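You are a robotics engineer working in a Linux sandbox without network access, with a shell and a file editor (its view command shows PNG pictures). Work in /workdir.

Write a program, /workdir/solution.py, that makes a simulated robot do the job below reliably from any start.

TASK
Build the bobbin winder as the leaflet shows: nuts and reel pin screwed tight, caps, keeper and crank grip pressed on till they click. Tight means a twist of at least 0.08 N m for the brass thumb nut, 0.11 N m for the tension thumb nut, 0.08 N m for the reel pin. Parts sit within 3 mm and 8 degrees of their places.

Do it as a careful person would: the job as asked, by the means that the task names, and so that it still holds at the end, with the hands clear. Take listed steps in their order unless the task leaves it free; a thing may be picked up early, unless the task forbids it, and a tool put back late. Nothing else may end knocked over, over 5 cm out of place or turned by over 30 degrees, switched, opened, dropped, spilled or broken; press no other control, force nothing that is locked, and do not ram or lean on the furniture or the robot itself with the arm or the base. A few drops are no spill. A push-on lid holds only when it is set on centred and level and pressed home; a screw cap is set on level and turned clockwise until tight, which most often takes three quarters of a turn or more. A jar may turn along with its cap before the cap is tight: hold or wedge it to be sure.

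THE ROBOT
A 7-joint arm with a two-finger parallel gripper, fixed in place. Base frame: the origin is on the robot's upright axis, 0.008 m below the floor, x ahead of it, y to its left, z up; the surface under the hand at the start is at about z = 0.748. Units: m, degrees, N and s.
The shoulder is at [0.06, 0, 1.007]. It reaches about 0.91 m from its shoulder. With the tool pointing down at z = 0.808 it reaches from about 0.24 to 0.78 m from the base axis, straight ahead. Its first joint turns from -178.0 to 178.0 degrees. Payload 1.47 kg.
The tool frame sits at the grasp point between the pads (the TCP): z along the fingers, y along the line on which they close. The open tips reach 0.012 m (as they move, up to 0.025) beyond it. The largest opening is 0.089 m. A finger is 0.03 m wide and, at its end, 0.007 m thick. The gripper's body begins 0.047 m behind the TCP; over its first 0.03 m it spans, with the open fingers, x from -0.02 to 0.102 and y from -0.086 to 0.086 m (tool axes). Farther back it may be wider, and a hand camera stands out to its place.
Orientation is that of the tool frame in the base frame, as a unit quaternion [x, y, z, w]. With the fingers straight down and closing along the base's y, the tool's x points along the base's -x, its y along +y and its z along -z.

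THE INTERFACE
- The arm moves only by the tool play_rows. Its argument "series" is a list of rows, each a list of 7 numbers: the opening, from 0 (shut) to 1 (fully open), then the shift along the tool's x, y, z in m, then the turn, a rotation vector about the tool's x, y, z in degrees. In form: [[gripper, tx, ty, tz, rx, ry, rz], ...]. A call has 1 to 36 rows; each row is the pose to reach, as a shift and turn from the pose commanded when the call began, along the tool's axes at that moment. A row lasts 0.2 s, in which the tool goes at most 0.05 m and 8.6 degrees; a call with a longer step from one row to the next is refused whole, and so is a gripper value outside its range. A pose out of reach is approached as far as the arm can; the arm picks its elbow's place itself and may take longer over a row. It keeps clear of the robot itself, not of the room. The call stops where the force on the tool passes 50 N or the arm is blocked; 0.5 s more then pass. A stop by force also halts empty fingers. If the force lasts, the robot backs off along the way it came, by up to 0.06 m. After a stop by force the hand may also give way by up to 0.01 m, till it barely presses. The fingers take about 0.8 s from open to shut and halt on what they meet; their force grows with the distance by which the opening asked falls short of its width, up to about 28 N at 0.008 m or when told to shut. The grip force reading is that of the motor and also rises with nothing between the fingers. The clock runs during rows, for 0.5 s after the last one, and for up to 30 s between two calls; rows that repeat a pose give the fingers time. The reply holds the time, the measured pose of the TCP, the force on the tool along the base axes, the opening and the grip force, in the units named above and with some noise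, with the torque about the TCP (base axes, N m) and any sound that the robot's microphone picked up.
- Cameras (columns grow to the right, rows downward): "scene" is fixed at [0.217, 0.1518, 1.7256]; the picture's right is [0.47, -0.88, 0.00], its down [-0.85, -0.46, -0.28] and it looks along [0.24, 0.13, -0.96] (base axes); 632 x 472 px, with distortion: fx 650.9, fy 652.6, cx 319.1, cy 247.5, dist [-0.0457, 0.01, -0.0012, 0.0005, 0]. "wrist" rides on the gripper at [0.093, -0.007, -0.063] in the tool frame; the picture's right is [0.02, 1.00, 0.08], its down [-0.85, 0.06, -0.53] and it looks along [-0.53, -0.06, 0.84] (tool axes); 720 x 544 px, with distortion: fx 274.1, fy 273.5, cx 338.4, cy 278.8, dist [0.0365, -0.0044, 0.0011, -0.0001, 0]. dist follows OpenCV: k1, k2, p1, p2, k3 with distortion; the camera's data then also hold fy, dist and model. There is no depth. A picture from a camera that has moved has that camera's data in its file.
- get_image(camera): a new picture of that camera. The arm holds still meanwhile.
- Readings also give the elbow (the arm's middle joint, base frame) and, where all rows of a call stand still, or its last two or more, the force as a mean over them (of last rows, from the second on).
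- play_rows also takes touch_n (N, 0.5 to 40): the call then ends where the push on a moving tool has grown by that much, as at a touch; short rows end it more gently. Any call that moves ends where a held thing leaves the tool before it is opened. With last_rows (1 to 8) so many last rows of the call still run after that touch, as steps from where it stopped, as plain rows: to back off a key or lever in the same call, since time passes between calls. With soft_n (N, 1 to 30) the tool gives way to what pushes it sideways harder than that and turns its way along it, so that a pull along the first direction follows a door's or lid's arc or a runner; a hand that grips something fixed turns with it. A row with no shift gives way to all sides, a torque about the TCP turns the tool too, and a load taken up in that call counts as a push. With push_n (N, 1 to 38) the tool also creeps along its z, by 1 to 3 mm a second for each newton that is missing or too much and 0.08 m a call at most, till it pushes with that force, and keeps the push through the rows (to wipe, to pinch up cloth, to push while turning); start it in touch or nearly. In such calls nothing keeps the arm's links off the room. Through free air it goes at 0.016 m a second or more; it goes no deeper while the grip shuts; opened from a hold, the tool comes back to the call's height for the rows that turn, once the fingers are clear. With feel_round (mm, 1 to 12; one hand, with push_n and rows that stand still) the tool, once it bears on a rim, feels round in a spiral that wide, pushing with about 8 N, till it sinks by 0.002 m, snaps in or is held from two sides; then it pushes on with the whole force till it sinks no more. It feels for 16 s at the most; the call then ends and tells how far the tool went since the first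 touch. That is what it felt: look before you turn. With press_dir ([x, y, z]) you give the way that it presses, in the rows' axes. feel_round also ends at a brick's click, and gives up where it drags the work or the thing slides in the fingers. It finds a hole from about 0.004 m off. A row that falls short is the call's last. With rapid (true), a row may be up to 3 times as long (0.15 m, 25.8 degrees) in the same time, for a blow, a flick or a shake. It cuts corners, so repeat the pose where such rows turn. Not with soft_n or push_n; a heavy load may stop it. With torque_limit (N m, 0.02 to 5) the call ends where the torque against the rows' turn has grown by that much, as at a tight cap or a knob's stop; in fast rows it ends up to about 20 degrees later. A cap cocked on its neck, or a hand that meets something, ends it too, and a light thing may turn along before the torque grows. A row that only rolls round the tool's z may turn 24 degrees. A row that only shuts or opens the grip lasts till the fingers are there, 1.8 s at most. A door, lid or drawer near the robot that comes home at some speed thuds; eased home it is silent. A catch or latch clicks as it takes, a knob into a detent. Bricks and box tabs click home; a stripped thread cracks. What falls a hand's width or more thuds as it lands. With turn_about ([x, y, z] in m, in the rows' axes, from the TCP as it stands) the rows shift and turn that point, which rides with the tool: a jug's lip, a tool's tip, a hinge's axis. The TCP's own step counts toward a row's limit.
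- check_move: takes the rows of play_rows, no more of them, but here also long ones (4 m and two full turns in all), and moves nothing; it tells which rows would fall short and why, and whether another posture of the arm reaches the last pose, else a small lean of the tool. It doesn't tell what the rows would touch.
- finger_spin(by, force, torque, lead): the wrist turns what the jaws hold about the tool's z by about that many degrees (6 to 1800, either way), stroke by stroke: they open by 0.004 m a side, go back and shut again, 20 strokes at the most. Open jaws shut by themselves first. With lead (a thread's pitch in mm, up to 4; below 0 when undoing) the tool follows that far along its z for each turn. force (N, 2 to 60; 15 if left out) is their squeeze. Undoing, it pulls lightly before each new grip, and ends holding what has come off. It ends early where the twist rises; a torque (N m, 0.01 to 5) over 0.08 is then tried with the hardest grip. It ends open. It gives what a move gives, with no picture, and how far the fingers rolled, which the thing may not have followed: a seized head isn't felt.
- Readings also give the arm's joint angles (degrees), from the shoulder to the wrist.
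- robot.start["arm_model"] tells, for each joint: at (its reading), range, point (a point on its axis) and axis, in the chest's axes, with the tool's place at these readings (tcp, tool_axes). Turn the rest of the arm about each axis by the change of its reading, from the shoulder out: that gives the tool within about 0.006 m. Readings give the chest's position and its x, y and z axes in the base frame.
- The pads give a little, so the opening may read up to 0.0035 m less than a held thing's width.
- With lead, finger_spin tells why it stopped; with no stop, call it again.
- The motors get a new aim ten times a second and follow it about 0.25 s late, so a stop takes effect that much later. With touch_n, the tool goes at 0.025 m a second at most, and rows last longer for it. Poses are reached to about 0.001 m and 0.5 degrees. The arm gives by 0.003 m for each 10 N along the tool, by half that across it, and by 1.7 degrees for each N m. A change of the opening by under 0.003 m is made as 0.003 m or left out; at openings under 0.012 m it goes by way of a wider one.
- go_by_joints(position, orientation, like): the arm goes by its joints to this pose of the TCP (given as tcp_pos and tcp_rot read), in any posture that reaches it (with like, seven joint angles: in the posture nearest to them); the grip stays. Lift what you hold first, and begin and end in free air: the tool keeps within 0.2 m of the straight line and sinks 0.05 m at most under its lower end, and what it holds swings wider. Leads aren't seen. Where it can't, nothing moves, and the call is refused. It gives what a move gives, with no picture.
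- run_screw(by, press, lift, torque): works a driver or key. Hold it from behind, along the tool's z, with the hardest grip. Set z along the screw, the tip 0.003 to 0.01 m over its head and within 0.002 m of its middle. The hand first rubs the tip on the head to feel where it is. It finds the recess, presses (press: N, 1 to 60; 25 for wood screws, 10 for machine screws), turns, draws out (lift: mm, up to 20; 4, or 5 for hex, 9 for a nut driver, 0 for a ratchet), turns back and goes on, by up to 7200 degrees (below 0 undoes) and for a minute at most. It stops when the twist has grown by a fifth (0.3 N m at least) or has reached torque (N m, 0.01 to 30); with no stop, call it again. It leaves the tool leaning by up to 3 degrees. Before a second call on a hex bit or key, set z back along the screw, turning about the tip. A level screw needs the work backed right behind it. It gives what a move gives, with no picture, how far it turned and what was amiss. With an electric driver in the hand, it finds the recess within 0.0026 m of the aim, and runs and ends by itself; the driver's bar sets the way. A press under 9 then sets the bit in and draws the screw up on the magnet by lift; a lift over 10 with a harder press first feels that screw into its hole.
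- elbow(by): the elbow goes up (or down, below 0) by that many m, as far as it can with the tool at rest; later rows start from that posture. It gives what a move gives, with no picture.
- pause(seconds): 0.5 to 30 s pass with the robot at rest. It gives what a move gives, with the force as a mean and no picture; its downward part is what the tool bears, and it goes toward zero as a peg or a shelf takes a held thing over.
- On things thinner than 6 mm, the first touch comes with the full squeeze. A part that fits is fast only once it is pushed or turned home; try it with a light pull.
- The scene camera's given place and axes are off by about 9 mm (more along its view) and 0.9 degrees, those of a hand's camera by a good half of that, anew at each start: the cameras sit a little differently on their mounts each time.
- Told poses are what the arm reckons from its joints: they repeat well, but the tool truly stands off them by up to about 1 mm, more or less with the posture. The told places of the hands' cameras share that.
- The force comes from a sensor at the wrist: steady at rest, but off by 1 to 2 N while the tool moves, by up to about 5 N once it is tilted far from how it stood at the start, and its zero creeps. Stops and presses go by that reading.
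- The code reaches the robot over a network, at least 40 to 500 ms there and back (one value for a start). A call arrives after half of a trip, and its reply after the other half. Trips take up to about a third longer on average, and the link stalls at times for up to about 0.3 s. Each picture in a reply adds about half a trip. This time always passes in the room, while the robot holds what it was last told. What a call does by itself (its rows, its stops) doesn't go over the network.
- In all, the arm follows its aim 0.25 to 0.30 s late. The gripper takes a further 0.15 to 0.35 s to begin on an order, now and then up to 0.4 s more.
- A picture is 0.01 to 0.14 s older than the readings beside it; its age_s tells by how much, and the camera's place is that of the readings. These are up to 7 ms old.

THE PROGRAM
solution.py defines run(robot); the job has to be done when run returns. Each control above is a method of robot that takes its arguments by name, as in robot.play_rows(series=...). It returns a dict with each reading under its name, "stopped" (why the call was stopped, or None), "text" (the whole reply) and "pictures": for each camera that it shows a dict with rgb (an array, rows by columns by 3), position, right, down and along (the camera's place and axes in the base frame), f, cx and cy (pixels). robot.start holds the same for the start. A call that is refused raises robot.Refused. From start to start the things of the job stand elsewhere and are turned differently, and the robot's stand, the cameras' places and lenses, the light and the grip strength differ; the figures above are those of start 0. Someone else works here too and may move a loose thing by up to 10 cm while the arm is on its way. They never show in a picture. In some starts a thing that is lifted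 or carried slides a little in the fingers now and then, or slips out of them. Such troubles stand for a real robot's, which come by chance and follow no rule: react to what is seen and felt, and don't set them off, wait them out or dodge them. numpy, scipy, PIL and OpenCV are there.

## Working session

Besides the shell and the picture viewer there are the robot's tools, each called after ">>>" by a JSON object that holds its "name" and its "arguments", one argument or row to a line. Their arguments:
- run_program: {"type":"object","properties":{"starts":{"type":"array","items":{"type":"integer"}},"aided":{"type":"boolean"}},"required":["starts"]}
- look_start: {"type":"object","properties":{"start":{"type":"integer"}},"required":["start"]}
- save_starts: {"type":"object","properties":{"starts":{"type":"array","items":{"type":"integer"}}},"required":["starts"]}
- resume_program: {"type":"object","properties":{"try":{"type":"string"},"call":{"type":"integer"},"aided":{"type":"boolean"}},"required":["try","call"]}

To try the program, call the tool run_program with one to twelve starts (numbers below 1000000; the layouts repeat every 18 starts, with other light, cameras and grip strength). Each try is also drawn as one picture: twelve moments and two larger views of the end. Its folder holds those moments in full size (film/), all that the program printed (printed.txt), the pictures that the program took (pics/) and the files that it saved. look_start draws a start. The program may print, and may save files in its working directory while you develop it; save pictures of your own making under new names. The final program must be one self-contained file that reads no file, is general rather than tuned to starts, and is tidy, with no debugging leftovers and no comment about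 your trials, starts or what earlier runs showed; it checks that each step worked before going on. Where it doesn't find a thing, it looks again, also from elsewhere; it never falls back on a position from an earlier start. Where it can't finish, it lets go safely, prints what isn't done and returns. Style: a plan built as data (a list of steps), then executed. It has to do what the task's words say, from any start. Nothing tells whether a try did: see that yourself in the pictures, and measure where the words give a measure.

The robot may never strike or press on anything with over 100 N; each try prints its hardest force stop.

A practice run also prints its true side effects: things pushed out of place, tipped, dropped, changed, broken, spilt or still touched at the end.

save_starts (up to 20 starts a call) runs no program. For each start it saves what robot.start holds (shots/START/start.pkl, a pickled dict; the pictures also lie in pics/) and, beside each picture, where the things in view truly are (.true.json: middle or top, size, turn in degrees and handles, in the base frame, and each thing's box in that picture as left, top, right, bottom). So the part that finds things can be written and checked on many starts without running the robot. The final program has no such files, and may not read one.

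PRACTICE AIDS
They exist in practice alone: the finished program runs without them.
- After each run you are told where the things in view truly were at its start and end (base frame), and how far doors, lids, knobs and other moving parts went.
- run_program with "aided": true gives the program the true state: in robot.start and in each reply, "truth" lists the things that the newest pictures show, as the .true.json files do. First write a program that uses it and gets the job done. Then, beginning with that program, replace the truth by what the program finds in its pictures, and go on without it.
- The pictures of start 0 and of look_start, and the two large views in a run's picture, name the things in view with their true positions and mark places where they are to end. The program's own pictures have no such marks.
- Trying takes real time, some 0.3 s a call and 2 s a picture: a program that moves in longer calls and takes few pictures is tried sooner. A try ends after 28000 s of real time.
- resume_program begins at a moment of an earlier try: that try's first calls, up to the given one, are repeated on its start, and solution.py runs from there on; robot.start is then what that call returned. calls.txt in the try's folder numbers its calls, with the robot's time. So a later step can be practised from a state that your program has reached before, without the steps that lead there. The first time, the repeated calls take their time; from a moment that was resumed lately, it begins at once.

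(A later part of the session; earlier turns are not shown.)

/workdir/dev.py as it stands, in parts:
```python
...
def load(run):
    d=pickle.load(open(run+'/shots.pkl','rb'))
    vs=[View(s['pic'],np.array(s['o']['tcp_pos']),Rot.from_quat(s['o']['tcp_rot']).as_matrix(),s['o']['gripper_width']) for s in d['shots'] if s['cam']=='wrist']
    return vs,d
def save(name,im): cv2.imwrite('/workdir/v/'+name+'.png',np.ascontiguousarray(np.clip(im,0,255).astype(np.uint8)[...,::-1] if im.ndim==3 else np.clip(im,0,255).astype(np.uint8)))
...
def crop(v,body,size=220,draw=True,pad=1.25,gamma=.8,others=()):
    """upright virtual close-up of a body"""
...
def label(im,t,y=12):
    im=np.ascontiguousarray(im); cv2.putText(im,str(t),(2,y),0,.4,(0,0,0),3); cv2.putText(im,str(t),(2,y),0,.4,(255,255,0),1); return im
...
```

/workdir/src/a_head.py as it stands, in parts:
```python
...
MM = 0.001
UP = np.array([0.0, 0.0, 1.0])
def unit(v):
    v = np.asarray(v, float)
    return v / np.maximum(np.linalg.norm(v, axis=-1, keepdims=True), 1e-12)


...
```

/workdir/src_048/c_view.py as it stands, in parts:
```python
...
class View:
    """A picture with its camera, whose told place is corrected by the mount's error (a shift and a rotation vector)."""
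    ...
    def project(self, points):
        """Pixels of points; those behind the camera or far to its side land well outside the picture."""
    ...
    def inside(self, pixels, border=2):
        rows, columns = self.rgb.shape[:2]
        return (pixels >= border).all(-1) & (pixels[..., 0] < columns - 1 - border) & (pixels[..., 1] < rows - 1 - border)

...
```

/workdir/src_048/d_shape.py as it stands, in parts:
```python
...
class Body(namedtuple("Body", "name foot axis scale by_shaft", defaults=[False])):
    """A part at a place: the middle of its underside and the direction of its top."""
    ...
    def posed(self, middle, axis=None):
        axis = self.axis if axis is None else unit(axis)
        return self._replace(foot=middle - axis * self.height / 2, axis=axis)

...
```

>>> {"name": "run_program", "arguments": {
  "starts": [3070,3071,3072,3073,3074,3075,3076,3077,3078,3079]
}}

```text
start 3070: the program ran to its end; ended at 1682 s after 736 calls; force stops 0; side effects: none; picture: runs/060_start3070/film.png
truly, at the start (base frame, m): winder base middle [0.419, -0.142, 0.773], turned -97.0 degrees; spacer collar middle [0.505, -0.051, 0.753], turned 71.0 degrees; spacer collar middle [0.257, 0.126, 0.753], turned -9.0 degrees; spacer collar middle [0.239, -0.23, 0.753], turned 136.0 degrees; hand wheel middle [0.459, 0.118, 0.767], turned -14.0 degrees; idler wheel middle [0.252, -0.086, 0.756], turned 145.0 degrees; spindle pulley middle [0.258, 0.161, 0.764], turned -158.0 degrees; bobbin middle [0.302, -0.294, 0.76], turned -73.0 degrees; tension disc middle [0.356, -0.308, 0.763], turned 88.0 degrees; tension disc middle [0.358, -0.371, 0.763], turned -87.0 degrees; tension spring middle [0.335, -0.216, 0.755], turned 124.0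 degrees; felt washer middle [0.467, -0.369, 0.763], turned -77.0 degrees; thread reel middle [0.33, -0.172, 0.771], turned -70.0 degrees; brass thumb nut middle [0.362, -0.09, 0.754], turned 121.0 degrees; crank grip middle [0.463, -0.005, 0.756], turned -14.0 degrees; idler cap middle [0.251, -0.002, 0.755], turned -179.0 degrees
truly, at the end (base frame, m): winder base middle [0.418, -0.142, 0.773], turned -97.0 degrees; spacer collar middle [0.417, -0.15, 0.766], turned 62.0 degrees; hand wheel middle [0.427, -0.077, 0.782], turned -97.0 degrees; idler wheel middle [0.421, -0.124, 0.776], turned -152.0 degrees; spindle pulley middle [0.417, -0.15, 0.785], turned 116.0 degrees; bobbin middle [0.417, -0.15, 0.787], turned -28.0 degrees; tension disc middle [0.396, -0.185, 0.771], turned 110.0 degrees; tension disc middle [0.396, -0.184, 0.774], turned -69.0 degrees; tension spring middle [0.396, -0.186, 0.781], turned 139.0 degrees; felt washer middle [0.423, -0.224, 0.781], turned -94.0 degrees; thread reel middle [0.423, -0.225, 0.805], turned -66.0 degrees; brass thumb nut middle [0.427, -0.076, 0.794], turned 168.0 degrees; crank grip middle [0.424, -0.098, 0.792], turned 90.0 degrees; idler cap middle [0.421, -0.124, 0.789], turned 103.0 degrees; bobbin keeper middle [0.417, -0.15, 0.798], turned 151.0 degrees; tension thumb nut middle [0.396, -0.185, 0.792], turned 13.0 degrees
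spacer collar: the spacer collar is no longer where it was
brass thumb nut: tight at 0.23 N m
tension thumb nut: tight at 0.22 N m
reel pin: tight at 0.17 N m
The bobbin winder is built.

start 3071: the program ran to its end; ended at 1599 s after 749 calls; force stops 0; side effects: none; picture: runs/060_start3071/film.png
truly, at the start (base frame, m): winder base middle [0.481, 0.235, 0.77], turned -41.0 degrees; spacer collar middle [0.461, 0.375, 0.748], turned 97.0 degrees; spacer collar middle [0.216, 0.391, 0.751], turned -109.0 degrees; spacer collar middle [0.199, 0.266, 0.748], turned 168.0 degrees; hand wheel middle [0.289, 0.225, 0.76], turned 143.0 degrees; idler wheel middle [0.329, 0.143, 0.751], turned -63.0 degrees; spindle pulley middle [0.348, 0.332, 0.766], turned -58.0 degrees; bobbin middle [0.413, 0.09, 0.749], turned 127.0 degrees; tension disc middle [0.538, 0.05, 0.758], turned 146.0 degrees; tension disc middle [0.589, 0.002, 0.758], turned -38.0 degrees; tension spring middle [0.44, 0.126, 0.75], turned -163.0 degrees; felt washer middle [0.669, 0.089, 0.759], turned 155.0 degrees; thread reel middle [0.535, 0.308, 0.768], turned -88.0 degrees; brass thumb nut middle [0.373, 0.186, 0.749], turned -27.0 degrees; crank grip middle [0.284, 0.32, 0.756], turned -54.0 degrees; idler cap middle [0.595, 0.146, 0.756], turned -34.0 degrees
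truly, at the end (base frame, m): winder base middle [0.481, 0.236, 0.77], turned -41.0 degrees; spacer collar middle [0.487, 0.23, 0.762], turned 65.0 degrees; hand wheel middle [0.427, 0.283, 0.779], turned -40.0 degrees; idler wheel middle [0.466, 0.248, 0.773], turned -24.0 degrees; spindle pulley middle [0.488, 0.23, 0.782], turned -91.0 degrees; bobbin middle [0.488, 0.23, 0.784], turned 177.0 degrees; tension disc middle [0.506, 0.189, 0.768], turned 164.0 degrees; tension disc middle [0.505, 0.19, 0.771], turned -19.0 degrees; tension spring middle [0.505, 0.19, 0.778], turned -154.0 degrees; thread reel middle [0.558, 0.19, 0.804], turned -99.0 degrees; brass thumb nut middle [0.427, 0.283, 0.793], turned 173.0 degrees; crank grip middle [0.445, 0.268, 0.79], turned 67.0 degrees; idler cap middle [0.466, 0.249, 0.787], turned 25.0 degrees; bobbin keeper middle [0.488, 0.23, 0.797], turned -16.0 degrees; tension thumb nut middle [0.506, 0.189, 0.79], turned 7.0 degrees; reel cap middle [0.558, 0.19, 0.835], turned -1.0 degrees
brass thumb nut: tight at 0.23 N m
crank grip: the crank grip is no longer where it was
tension thumb nut: tight at 0.21 N m
reel pin: tight at 0.18 N m
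The bobbin winder is built.

start 3072: the program ran to its end; ended at 1357 s after 678 calls; force stops 0; side effects: none; picture: runs/060_start3072/film.png
truly, at the start (base frame, m): winder base middle [0.449, 0.315, 0.77], turned -44.0 degrees; spacer collar middle [0.328, 0.326, 0.749], turned -120.0 degrees; spacer collar middle [0.311, 0.387, 0.749], turned 159.0 degrees; spacer collar middle [0.26, 0.449, 0.755], turned -155.0 degrees; hand wheel middle [0.433, 0.464, 0.758], turned -46.0 degrees; idler wheel middle [0.244, 0.301, 0.752], turned 57.0 degrees; spindle pulley middle [0.358, 0.24, 0.761], turned 145.0 degrees; bobbin middle [0.473, 0.193, 0.751], turned 149.0 degrees; tension disc middle [0.495, 0.115, 0.759], turned -47.0 degrees; tension disc middle [0.545, 0.075, 0.759], turned -49.0 degrees; tension spring middle [0.568, 0.136, 0.757], turned -24.0 degrees; felt washer middle [0.615, 0.158, 0.76], turned -49.0 degrees; thread reel middle [0.373, 0.166, 0.768], turned -79.0 degrees; brass thumb nut middle [0.174, 0.433, 0.757], turned 110.0 degrees; crank grip middle [0.526, 0.352, 0.752], turned -4.0 degrees; idler cap middle [0.413, 0.242, 0.751], turned 107.0 degrees
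truly, at the end (base frame, m): winder base middle [0.449, 0.314, 0.77], turned -44.0 degrees; spacer collar middle [0.455, 0.309, 0.762], turned -174.0 degrees; hand wheel middle [0.402, 0.361, 0.778], turned -43.0 degrees; idler wheel middle [0.436, 0.327, 0.773], turned 60.0 degrees; spindle pulley middle [0.455, 0.309, 0.781], turned 149.0 degrees; bobbin middle [0.455, 0.309, 0.783], turned -154.0 degrees; tension disc middle [0.47, 0.27, 0.768], turned -30.0 degrees; tension disc middle [0.47, 0.27, 0.77], turned -32.0 degrees; tension spring middle [0.471, 0.27, 0.777], turned -13.0 degrees; thread reel middle [0.518, 0.269, 0.802], turned -74.0 degrees; brass thumb nut middle [0.402, 0.36, 0.791], turned 53.0 degrees; crank grip middle [0.418, 0.346, 0.788], turned 159.0 degrees; idler cap middle [0.436, 0.327, 0.785], turned 103.0 degrees; bobbin keeper middle [0.455, 0.309, 0.795], turned -64.0 degrees; tension thumb nut middle [0.47, 0.271, 0.788], turned 129.0 degrees; reel cap middle [0.518, 0.269, 0.83], turned -146.0 degrees
brass thumb nut: tight at 0.25 N m
tension thumb nut: tight at 0.21 N m
reel pin: tight at 0.18 N m
The bobbin winder is built.

start 3073: the program ran to its end; ended at 1766 s after 747 calls; force stops 0; side effects: none; picture: runs/060_start3073/film.png
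truly, at the start (base frame, m): winder base middle [0.504, 0.22, 0.758], turned -3.0 degrees; spacer collar middle [0.721, 0.519, 0.736], turned -40.0 degrees; spacer collar middle [0.611, 0.554, 0.736], turned -149.0 degrees; spacer collar middle [0.495, 0.322, 0.736], turned 103.0 degrees; hand wheel middle [0.491, 0.453, 0.752], turned -70.0 degrees; idler wheel middle [0.625, 0.364, 0.739], turned -59.0 degrees; spindle pulley middle [0.601, 0.435, 0.755], turned -151.0 degrees; bobbin middle [0.462, 0.36, 0.738], turned -7.0 degrees; tension disc middle [0.448, 0.067, 0.747], turned -94.0 degrees; tension disc middle [0.447, -0.003, 0.747], turned -73.0 degrees; tension spring middle [0.648, 0.244, 0.738], turned -13.0 degrees; felt washer middle [0.566, -0.005, 0.747], turned -74.0 degrees; thread reel middle [0.748, -0.019, 0.756], turned 126.0 degrees; brass thumb nut middle [0.569, 0.328, 0.738], turned -43.0 degrees; crank grip middle [0.661, 0.177, 0.739], turned -15.0 degrees; idler cap middle [0.447, 0.525, 0.744], turned 12.0 degrees
truly, at the end (base frame, m): winder base middle [0.503, 0.22, 0.758], turned -3.0 degrees; hand wheel middle [0.432, 0.224, 0.768], turned -1.0 degrees; idler wheel middle [0.484, 0.221, 0.762], turned -124.0 degrees; spindle pulley middle [0.512, 0.219, 0.771], turned -82.0 degrees; bobbin middle [0.512, 0.219, 0.773], turned 18.0 degrees; tension disc middle [0.552, 0.198, 0.756], turned -79.0 degrees; tension disc middle [0.552, 0.198, 0.759], turned -49.0 degrees; tension spring middle [0.553, 0.199, 0.767], turned -111.0 degrees; felt washer middle [0.593, 0.231, 0.767], turned -77.0 degrees; thread reel middle [0.593, 0.23, 0.793], turned -110.0 degrees; brass thumb nut middle [0.432, 0.224, 0.781], turned -4.0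 degrees; crank grip middle [0.456, 0.224, 0.778], turned 159.0 degrees; idler cap middle [0.484, 0.221, 0.776], turned -33.0 degrees; bobbin keeper middle [0.512, 0.219, 0.786], turned 133.0 degrees; tension thumb nut middle [0.552, 0.198, 0.779], turned -77.0 degrees; reel pin middle [0.593, 0.231, 0.787], turned -12.0 degrees
brass thumb nut: tight at 0.26 N m
bobbin: the bobbin is no longer where it was
tension thumb nut: tight at 0.21 N m
reel pin: tight at 0.18 N m
The bobbin winder is built.

start 3074: the program ran to its end; ended at 1588 s after 658 calls; force stops 0; side effects: none; picture: runs/060_start3074/film.png
truly, at the start (base frame, m): winder base middle [0.442, -0.176, 0.758], turned -85.0 degrees; spacer collar middle [0.26, 0.091, 0.742], turned 9.0 degrees; spacer collar middle [0.296, -0.172, 0.736], turned -12.0 degrees; spacer collar middle [0.37, 0.096, 0.742], turned -3.0 degrees; hand wheel middle [0.513, 0.079, 0.751], turned -46.0 degrees; idler wheel middle [0.301, -0.038, 0.745], turned 176.0 degrees; spindle pulley middle [0.239, -0.184, 0.749], turned 38.0 degrees; bobbin middle [0.326, -0.214, 0.738], turned -79.0 degrees; tension disc middle [0.345, -0.358, 0.747], turned 99.0 degrees; tension disc middle [0.35, -0.429, 0.747], turned 84.0 degrees; tension spring middle [0.555, -0.408, 0.744], turned -2.0 degrees; felt washer middle [0.471, -0.417, 0.748], turned -90.0 degrees; thread reel middle [0.321, -0.293, 0.756], turned 120.0 degrees; brass thumb nut middle [0.362, -0.171, 0.738], turned 94.0 degrees; crank grip middle [0.352, -0.112, 0.739], turned 55.0 degrees; idler cap middle [0.264, -0.093, 0.738], turned -126.0 degrees
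truly, at the end (base frame, m): winder base middle [0.442, -0.176, 0.758], turned -85.0 degrees; spacer collar middle [0.442, -0.185, 0.751], turned 146.0 degrees; spacer collar middle [0.44, -0.156, 0.751], turned -28.0 degrees; hand wheel middle [0.436, -0.103, 0.768], turned -83.0 degrees; idler wheel middle [0.44, -0.156, 0.762], turned -149.0 degrees; spindle pulley middle [0.442, -0.185, 0.771], turned 82.0 degrees; bobbin middle [0.442, -0.185, 0.773], turned -14.0 degrees; tension disc middle [0.427, -0.227, 0.756], turned 123.0 degrees; tension disc middle [0.427, -0.227, 0.759], turned 109.0 degrees; tension spring middle [0.426, -0.227, 0.767], turned 27.0 degrees; felt washer middle [0.465, -0.264, 0.767], turned -85.0 degrees; thread reel middle [0.465, -0.264, 0.794], turned 135.0 degrees; brass thumb nut middle [0.436, -0.103, 0.782], turned 2.0 degrees; crank grip middle [0.439, -0.127, 0.779], turned 164.0 degrees; idler cap middle [0.44, -0.156, 0.776], turned -119.0 degrees; bobbin keeper middle [0.442, -0.185, 0.786], turned -106.0 degrees
brass thumb nut: tight at 0.23 N m
tension thumb nut: tight at 0.28 N m
reel pin: tight at 0.18 N m
The bobbin winder is built.

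start 3075: the program ran to its end; ended at 1801 s after 716 calls; force stops 0; side effects: none; picture: runs/060_start3075/film.png
truly, at the start (base frame, m): winder base middle [0.448, -0.083, 0.758], turned -19.0 degrees; spacer collar middle [0.381, 0.093, 0.743], turned -173.0 degrees; spacer collar middle [0.375, 0.121, 0.743], turned -172.0 degrees; spacer collar middle [0.505, 0.207, 0.737], turned 127.0 degrees; hand wheel middle [0.516, 0.134, 0.751], turned 129.0 degrees; idler wheel middle [0.658, 0.179, 0.74], turned 30.0 degrees; spindle pulley middle [0.557, 0.029, 0.749], turned 93.0 degrees; bobbin middle [0.37, -0.191, 0.739], turned 175.0 degrees; tension disc middle [0.389, -0.274, 0.747], turned -95.0 degrees; tension disc middle [0.39, -0.341, 0.747], turned 98.0 degrees; tension spring middle [0.3, -0.066, 0.739], turned -139.0 degrees; felt washer middle [0.504, -0.339, 0.748], turned 99.0 degrees; thread reel middle [0.459, -0.347, 0.762], turned 15.0 degrees; brass thumb nut middle [0.56, -0.021, 0.738], turned 176.0 degrees; crank grip middle [0.291, 0.184, 0.74], turned -95.0 degrees; idler cap middle [0.543, -0.187, 0.739], turned 131.0 degrees
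truly, at the end (base frame, m): winder base middle [0.448, -0.083, 0.758], turned -20.0 degrees; hand wheel middle [0.383, -0.06, 0.767], turned -20.0 degrees; idler wheel middle [0.43, -0.077, 0.761], turned -100.0 degrees; spindle pulley middle [0.456, -0.086, 0.77], turned 102.0 degrees; bobbin middle [0.457, -0.086, 0.772], turned -55.0 degrees; tension disc middle [0.486, -0.116, 0.756], turned -65.0 degrees; tension disc middle [0.486, -0.116, 0.759], turned 128.0 degrees; tension spring middle [0.486, -0.115, 0.766], turned -134.0 degrees; thread reel middle [0.533, -0.097, 0.791], turned 45.0 degrees; brass thumb nut middle [0.383, -0.06, 0.78], turned 136.0 degrees; crank grip middle [0.405, -0.067, 0.777], turned -13.0 degrees; idler cap middle [0.43, -0.076, 0.774], turned -147.0 degrees; bobbin keeper middle [0.456, -0.086, 0.784], turned 72.0 degrees; tension thumb nut middle [0.486, -0.115, 0.777], turned 42.0 degrees; reel cap middle [0.533, -0.097, 0.821], turned -152.0 degrees; winder leaflet middle [0.681, -0.085, 0.874], turned -90.0 degrees
spindle pulley: the spindle pulley is no longer where it was
brass thumb nut: tight at 0.31 N m
tension thumb nut: tight at 0.23 N m
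reel pin: tight at 0.19 N m
The bobbin winder is built.

start 3076: the program ran to its end; ended at 1876 s after 718 calls; force stops 0; side effects: none; picture: runs/060_start3076/film.png
truly, at the start (base frame, m): winder base middle [0.476, 0.16, 0.766], turned -52.0 degrees; spacer collar middle [0.272, 0.276, 0.751], turned 58.0 degrees; spacer collar middle [0.253, 0.221, 0.745], turned 81.0 degrees; spacer collar middle [0.268, 0.329, 0.751], turned 60.0 degrees; hand wheel middle [0.432, 0.407, 0.76], turned 94.0 degrees; idler wheel middle [0.5, 0.517, 0.748], turned 147.0 degrees; spindle pulley middle [0.366, 0.106, 0.757], turned 0.0 degrees; bobbin middle [0.337, 0.14, 0.747], turned 103.0 degrees; tension disc middle [0.565, 0.027, 0.755], turned 134.0 degrees; tension disc middle [0.609, -0.019, 0.755], turned -36.0 degrees; tension spring middle [0.585, -0.119, 0.747], turned -81.0 degrees; felt washer middle [0.689, 0.055, 0.756], turned 124.0 degrees; thread reel middle [0.616, 0.193, 0.764], turned 157.0 degrees; brass thumb nut middle [0.402, 0.34, 0.753], turned 93.0 degrees; crank grip middle [0.618, 0.264, 0.748], turned -25.0 degrees; idler cap middle [0.605, 0.071, 0.753], turned 7.0 degrees
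truly, at the end (base frame, m): winder base middle [0.474, 0.157, 0.766], turned -53.0 degrees; spacer collar middle [0.479, 0.151, 0.759], turned 23.0 degrees; hand wheel middle [0.435, 0.21, 0.775], turned -55.0 degrees; idler wheel middle [0.463, 0.172, 0.769], turned 72.0 degrees; spindle pulley middle [0.479, 0.151, 0.777], turned 4.0 degrees; bobbin middle [0.479, 0.151, 0.779], turned 127.0 degrees; tension disc middle [0.488, 0.111, 0.764], turned 147.0 degrees; tension disc middle [0.488, 0.111, 0.767], turned -14.0 degrees; tension spring middle [0.487, 0.111, 0.774], turned -54.0 degrees; thread reel middle [0.535, 0.101, 0.798], turned 143.0 degrees; brass thumb nut middle [0.435, 0.211, 0.787], turned -135.0 degrees; crank grip middle [0.447, 0.193, 0.784], turned -99.0 degrees; idler cap middle [0.463, 0.172, 0.782], turned 62.0 degrees; bobbin keeper middle [0.479, 0.151, 0.791], turned 145.0 degrees; tension thumb nut middle [0.487, 0.111, 0.785], turned -80.0 degrees; reel cap middle [0.535, 0.101, 0.826], turned 88.0 degrees
spacer collar: the spacer collar is no longer where it was
idler wheel: the base is no longer where it was
brass thumb nut: tight at 0.25 N m
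tension thumb nut: tight at 0.29 N m
reel pin: tight at 0.16 N m
The bobbin winder is built.

start 3077: the program ran to its end; ended at 1629 s after 728 calls; force stops 0; side effects: none; picture: runs/060_start3077/film.png
truly, at the start (base frame, m): winder base middle [0.402, -0.234, 0.768], turned -93.0 degrees; spacer collar middle [0.351, -0.423, 0.753], turned 66.0 degrees; spacer collar middle [0.405, 0.052, 0.747], turned -42.0 degrees; spacer collar middle [0.47, -0.215, 0.747], turned -92.0 degrees; hand wheel middle [0.502, -0.003, 0.762], turned 43.0 degrees; idler wheel middle [0.39, -0.074, 0.756], turned -173.0 degrees; spindle pulley middle [0.313, -0.157, 0.759], turned -109.0 degrees; bobbin middle [0.171, -0.499, 0.749], turned 69.0 degrees; tension disc middle [0.287, -0.394, 0.757], turned 81.0 degrees; tension disc middle [0.278, -0.462, 0.757], turned 67.0 degrees; tension spring middle [0.159, -0.537, 0.749], turned 166.0 degrees; felt washer middle [0.395, -0.477, 0.758], turned -86.0 degrees; thread reel middle [0.283, -0.303, 0.766], turned 133.0 degrees; brass thumb nut middle [0.307, -0.251, 0.748], turned -82.0 degrees; crank grip middle [0.329, 0.028, 0.756], turned -12.0 degrees; idler cap middle [0.267, -0.013, 0.755], turned -85.0 degrees
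truly, at the end (base frame, m): winder base middle [0.401, -0.234, 0.768], turned -94.0 degrees; hand wheel middle [0.406, -0.163, 0.778], turned -94.0 degrees; idler wheel middle [0.402, -0.214, 0.772], turned -176.0 degrees; spindle pulley middle [0.401, -0.243, 0.781], turned -103.0 degrees; bobbin middle [0.401, -0.243, 0.783], turned 115.0 degrees; tension disc middle [0.38, -0.281, 0.766], turned 102.0 degrees; tension disc middle [0.38, -0.281, 0.769], turned 83.0 degrees; tension spring middle [0.38, -0.281, 0.777], turned -160.0 degrees; thread reel middle [0.412, -0.322, 0.803], turned 140.0 degrees; brass thumb nut middle [0.406, -0.163, 0.791], turned 9.0 degrees; crank grip middle [0.404, -0.186, 0.788], turned -173.0 degrees; idler cap middle [0.403, -0.214, 0.786], turned 180.0 degrees; bobbin keeper middle [0.401, -0.243, 0.796], turned -123.0 degrees; tension thumb nut middle [0.38, -0.281, 0.789], turned 134.0 degrees; reel cap middle [0.412, -0.322, 0.833], turned 156.0 degrees; winder parts board middle [0.345, -0.436, 0.751], turned -97.0 degrees
brass thumb nut: tight at 0.27 N m
tension thumb nut: tight at 0.24 N m
reel pin: tight at 0.20 N m
The bobbin winder is built.

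start 3078: the program ran to its end; ended at 1567 s after 675 calls; force stops 0; side effects: none; picture: runs/060_start3078/film.png
truly, at the start (base frame, m): winder base middle [0.467, 0.29, 0.774], turned -34.0 degrees; spacer collar middle [0.394, 0.24, 0.752], turned -127.0 degrees; spacer collar middle [0.491, 0.424, 0.752], turned 7.0 degrees; spacer collar middle [0.485, 0.377, 0.752], turned 163.0 degrees; hand wheel middle [0.348, 0.512, 0.767], turned -33.0 degrees; idler wheel middle [0.379, 0.446, 0.761], turned -25.0 degrees; spindle pulley middle [0.325, 0.232, 0.764], turned 177.0 degrees; bobbin middle [0.322, 0.308, 0.754], turned -35.0 degrees; tension disc middle [0.524, 0.107, 0.763], turned 135.0 degrees; tension disc middle [0.572, 0.056, 0.763], turned -34.0 degrees; tension spring middle [0.46, 0.144, 0.754], turned 15.0 degrees; felt washer middle [0.661, 0.137, 0.763], turned -36.0 degrees; thread reel middle [0.564, 0.326, 0.772], turned -66.0 degrees; brass thumb nut middle [0.444, 0.605, 0.753], turned -54.0 degrees; crank grip middle [0.614, 0.28, 0.755], turned 136.0 degrees; idler cap middle [0.261, 0.319, 0.76], turned 96.0 degrees
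truly, at the end (base frame, m): winder base middle [0.467, 0.29, 0.774], turned -34.0 degrees; spacer collar middle [0.475, 0.285, 0.766], turned 76.0 degrees; hand wheel middle [0.408, 0.331, 0.784], turned -36.0 degrees; idler wheel middle [0.451, 0.301, 0.778], turned -20.0 degrees; spindle pulley middle [0.475, 0.285, 0.787], turned 173.0 degrees; bobbin middle [0.475, 0.285, 0.789], turned -58.0 degrees; tension disc middle [0.498, 0.247, 0.772], turned 153.0 degrees; tension disc middle [0.498, 0.247, 0.775], turned -10.0 degrees; tension spring middle [0.499, 0.247, 0.783], turned 24.0 degrees; thread reel middle [0.55, 0.253, 0.809], turned -70.0 degrees; brass thumb nut middle [0.408, 0.331, 0.797], turned 16.0 degrees; crank grip middle [0.427, 0.317, 0.794], turned -19.0 degrees; idler cap middle [0.451, 0.301, 0.792], turned 112.0 degrees; bobbin keeper middle [0.475, 0.285, 0.802], turned 102.0 degrees; tension thumb nut middle [0.498, 0.247, 0.795], turned -164.0 degrees; reel pin middle [0.55, 0.254, 0.803], turned 15.0 degrees
brass thumb nut: tight at 0.24 N m
crank grip: the crank grip is no longer where it was
tension thumb nut: tight at 0.22 N m
reel pin: tight at 0.17 N m
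The bobbin winder is built.

start 3079: the program ran to its end; ended at 1646 s after 764 calls; force stops 0; side effects: none; picture: runs/060_start3079/film.png
truly, at the start (base frame, m): winder base middle [0.498, 0.259, 0.765], turned -140.0 degrees; spacer collar middle [0.252, 0.285, 0.743], turned -22.0 degrees; spacer collar middle [0.362, 0.294, 0.743], turned 131.0 degrees; spacer collar middle [0.484, 0.121, 0.743], turned 52.0 degrees; hand wheel middle [0.434, 0.396, 0.758], turned -81.0 degrees; idler wheel middle [0.275, 0.414, 0.752], turned 160.0 degrees; spindle pulley middle [0.351, 0.247, 0.755], turned -135.0 degrees; bobbin middle [0.595, 0.231, 0.745], turned -96.0 degrees; tension disc middle [0.582, 0.117, 0.754], turned 140.0 degrees; tension disc middle [0.632, 0.068, 0.754], turned 147.0 degrees; tension spring middle [0.626, 0.34, 0.745], turned -24.0 degrees; felt washer middle [0.715, 0.153, 0.754], turned -27.0 degrees; thread reel middle [0.653, 0.294, 0.763], turned 38.0 degrees; brass thumb nut middle [0.541, 0.427, 0.745], turned -110.0 degrees; crank grip middle [0.416, 0.441, 0.752], turned 48.0 degrees; idler cap middle [0.493, 0.596, 0.745], turned 120.0 degrees
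truly, at the end (base frame, m): winder base middle [0.498, 0.259, 0.765], turned -140.0 degrees; spacer collar middle [0.491, 0.253, 0.757], turned -45.0 degrees; hand wheel middle [0.553, 0.304, 0.775], turned -140.0 degrees; idler wheel middle [0.513, 0.271, 0.769], turned -120.0 degrees; spindle pulley middle [0.491, 0.253, 0.778], turned -157.0 degrees; bobbin middle [0.491, 0.253, 0.779], turned -179.0 degrees; tension disc middle [0.448, 0.242, 0.763], turned 159.0 degrees; tension disc middle [0.448, 0.242, 0.766], turned -162.0 degrees; tension spring middle [0.449, 0.241, 0.774], turned 86.0 degrees; thread reel middle [0.44, 0.191, 0.8], turned 97.0 degrees; brass thumb nut middle [0.553, 0.304, 0.788], turned 33.0 degrees; crank grip middle [0.535, 0.289, 0.785], turned 173.0 degrees; idler cap middle [0.513, 0.271, 0.782], turned 3.0 degrees; bobbin keeper middle [0.491, 0.253, 0.792], turned 36.0 degrees; tension thumb nut middle [0.448, 0.242, 0.785], turned 25.0 degrees; reel pin middle [0.44, 0.19, 0.794], turned 161.0 degrees
brass thumb nut: tight at 0.24 N m
crank grip: the crank grip is no longer where it was
tension thumb nut: tight at 0.22 N m
reel pin: tight at 0.20 N m
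The bobbin winder is built.
```

```bash
cd /workdir; ls runs/060_start3070 runs/060_start3070/film; ls runs/060_start3070/pics | tail -4; ls runs/060_start3070/pics | wc -l; cat pl.py; python3 -c "
import cv2;print(cv2.imread('runs/060_start3070/film.png').shape)"
```

```text
runs/060_start3070:
calls.txt
film
film.png
pics
printed.txt
solution.py

runs/060_start3070/film:
00_0s.png
01_40s.png
02_116s.png
03_189s.png
04_267s.png
05_384s.png
06_603s.png
07_832s.png
08_1029s.png
09_1204s.png
10_1485s.png
11_1682s.png
778_wrist.json
778_wrist.png
794_wrist.json
794_wrist.png
212
"""pl.py RUN x,y,z(mm) from to [max] -> crops of a place from a clean run's pics"""
from dev import *
run,c,a,b=sys.argv[1:5]; c=np.array(eval(c))*MM; ims=[]; B=Body('hand wheel',c,UP,1).posed(c)
for f in sorted(glob.glob(f'runs/{run}/pics/*_wrist.json'),key=lambda f:int(os.path.basename(f).split('_')[0])):
    n=int(os.path.basename(f).split('_')[0])
    if int(a)<=n<=int(b):
        p=json.load(open(f)); p['rgb']=cv2.imread(f[:-4]+'png')[...,::-1].copy()
        v=View(p,np.array([9,9,9.]),np.eye(3),.05)
        if v.inside(v.project(c[None]),20)[0] and np.linalg.norm(v.eye-c)<float(os.environ.get('D',.25)): ims.append(label(crop(v,B,260,False,float(os.environ.get('Z',1.2))),n))
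m=int(sys.argv[5]) if len(sys.argv)>5 else 18; print(len(ims))
save('a',grid([ims[k] for k in sorted(set(np.linspace(0,len(ims)-1,m).round().astype(int)))],6))
(1000, 1280, 3)
```

View /workdir/runs/060_start3074/film.png

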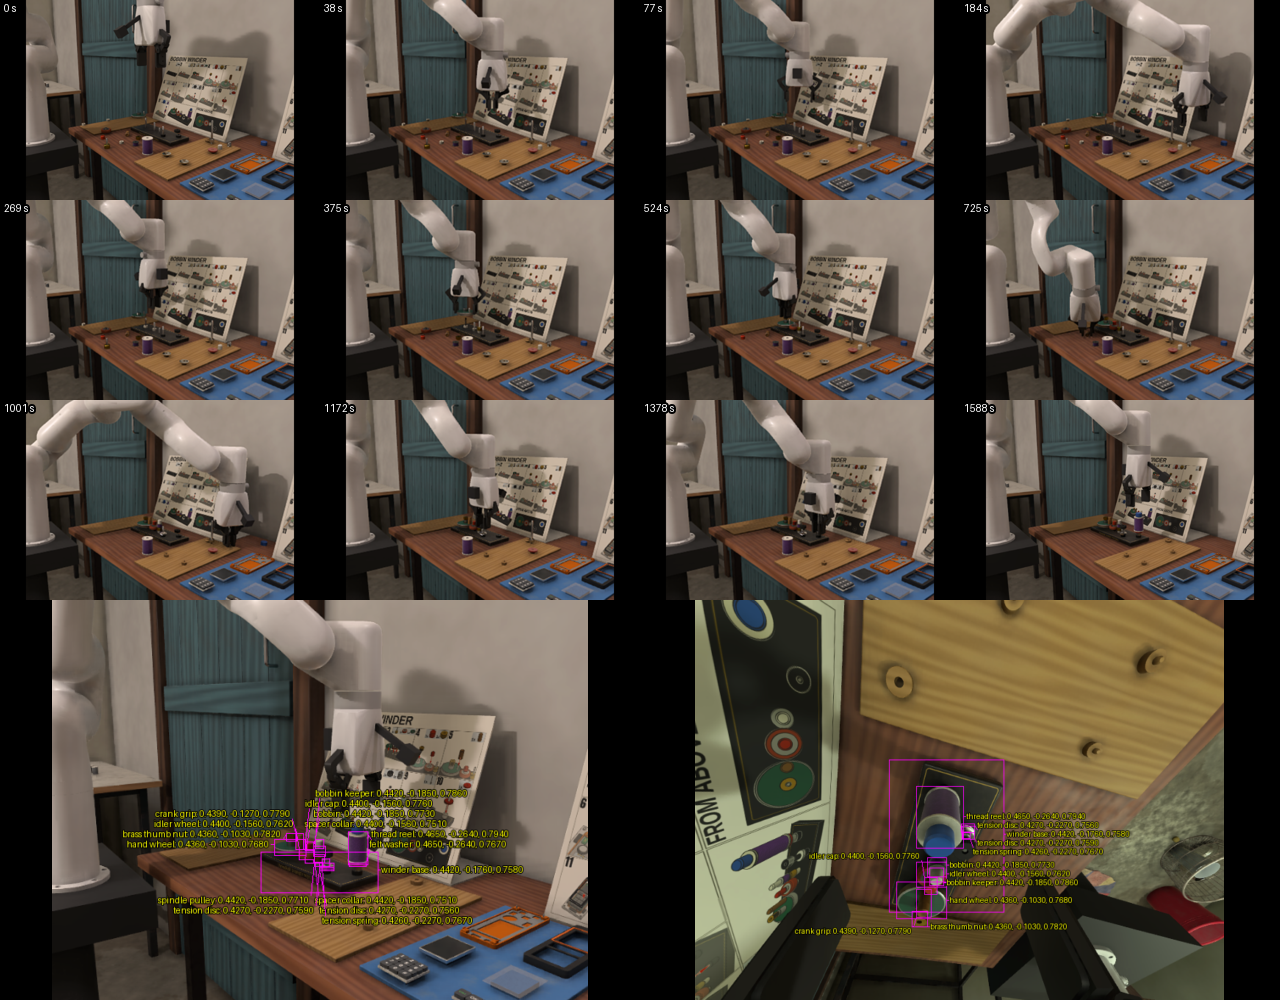

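```bash
cd /workdir && cat > t67.py <<'EOF'
"""t67.py RUN 'start:x,y,z' ... -> per start: felt before reel, two side views of the reel, last picture"""
from dev import *
cols=[]
for a in sys.argv[2:]:
    s,c=a.split(':'); c=np.array(eval(c))*MM; B=Body('thread reel',c,UP,1).posed(c); ims=[]
    for f in sorted(glob.glob(f'runs/{sys.argv[1]}_start{s}/pics/*_wrist.json'),key=lambda f:int(os.path.basename(f).split('_')[0]))[-14:]:
        p=json.load(open(f)); p['rgb']=cv2.imread(f[:-4]+'png')[...,::-1].copy()
        v=View(p,np.array([9,9,9.]),np.eye(3),.05)
        if v.inside(v.project(c[None]),60)[0] and np.linalg.norm(v.eye-c)<.2 and np.linalg.norm(np.cross(unit(c-v.eye),p['along']))<.45: ims.append(label(crop(v,B,150,False,1.5),s))
    cols.append(np.vstack(ims[-6:]))
save('a',np.hstack(cols))
EOF
python3 t67.py 060 3070:423,-225,805 3071:558,190,804 3072:518,269,802 3073:593,230,793 3074:465,-264,794 3075:533,-97,791 3076:535,101,798 3077:412,-322,803 3078:550,253,809 3079:440,191,800
```

```text
(no output)
```

View /workdir/v/a.png

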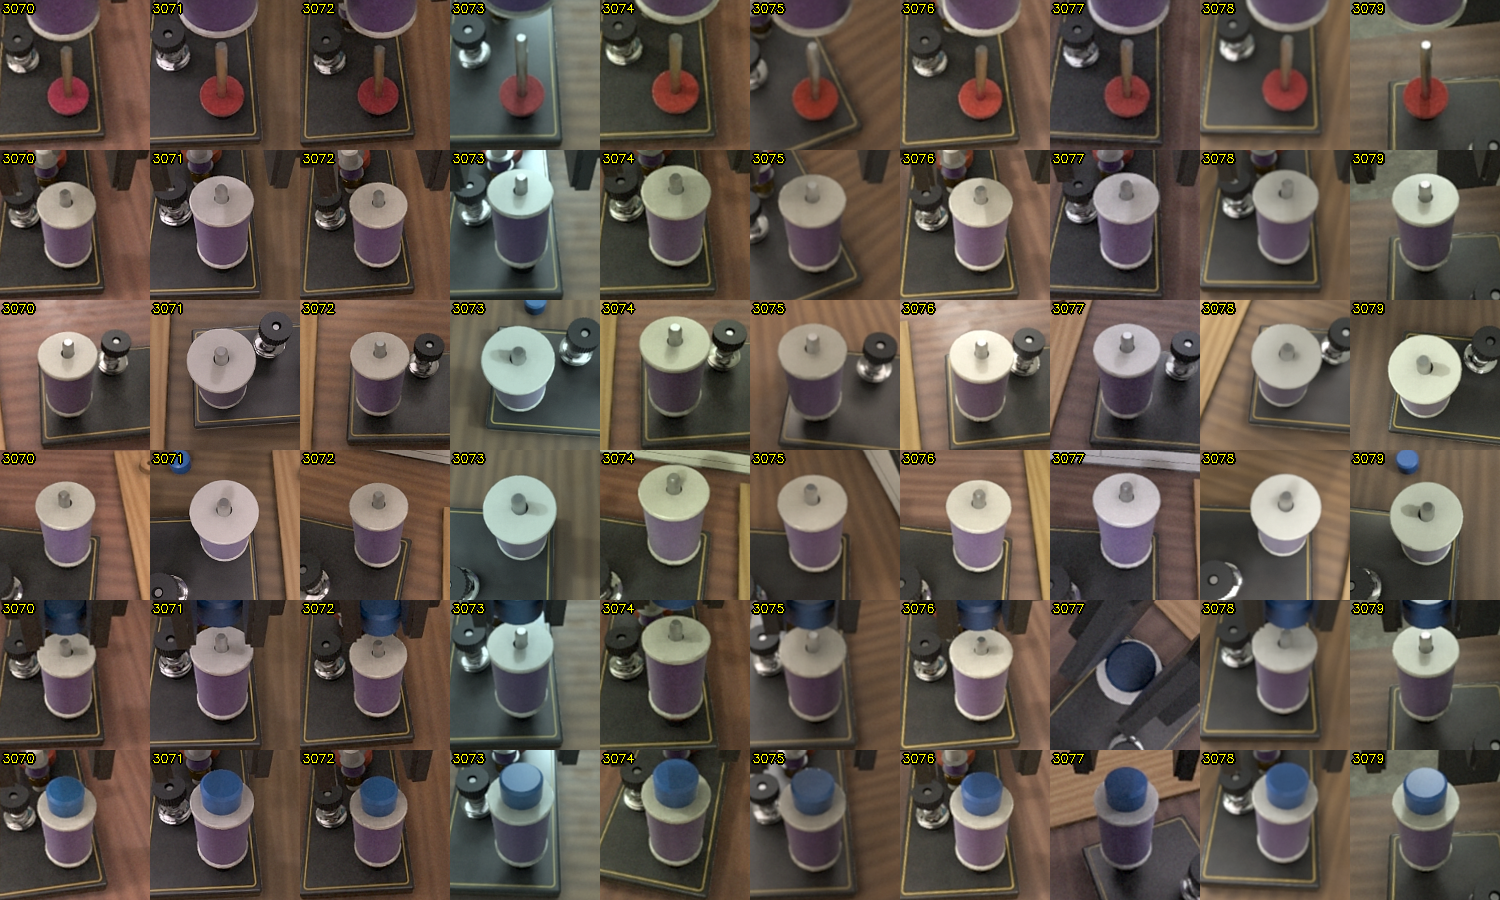

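```bash
cd /workdir; cmp solution.py sol_060.py
```

```text
(no output)
```

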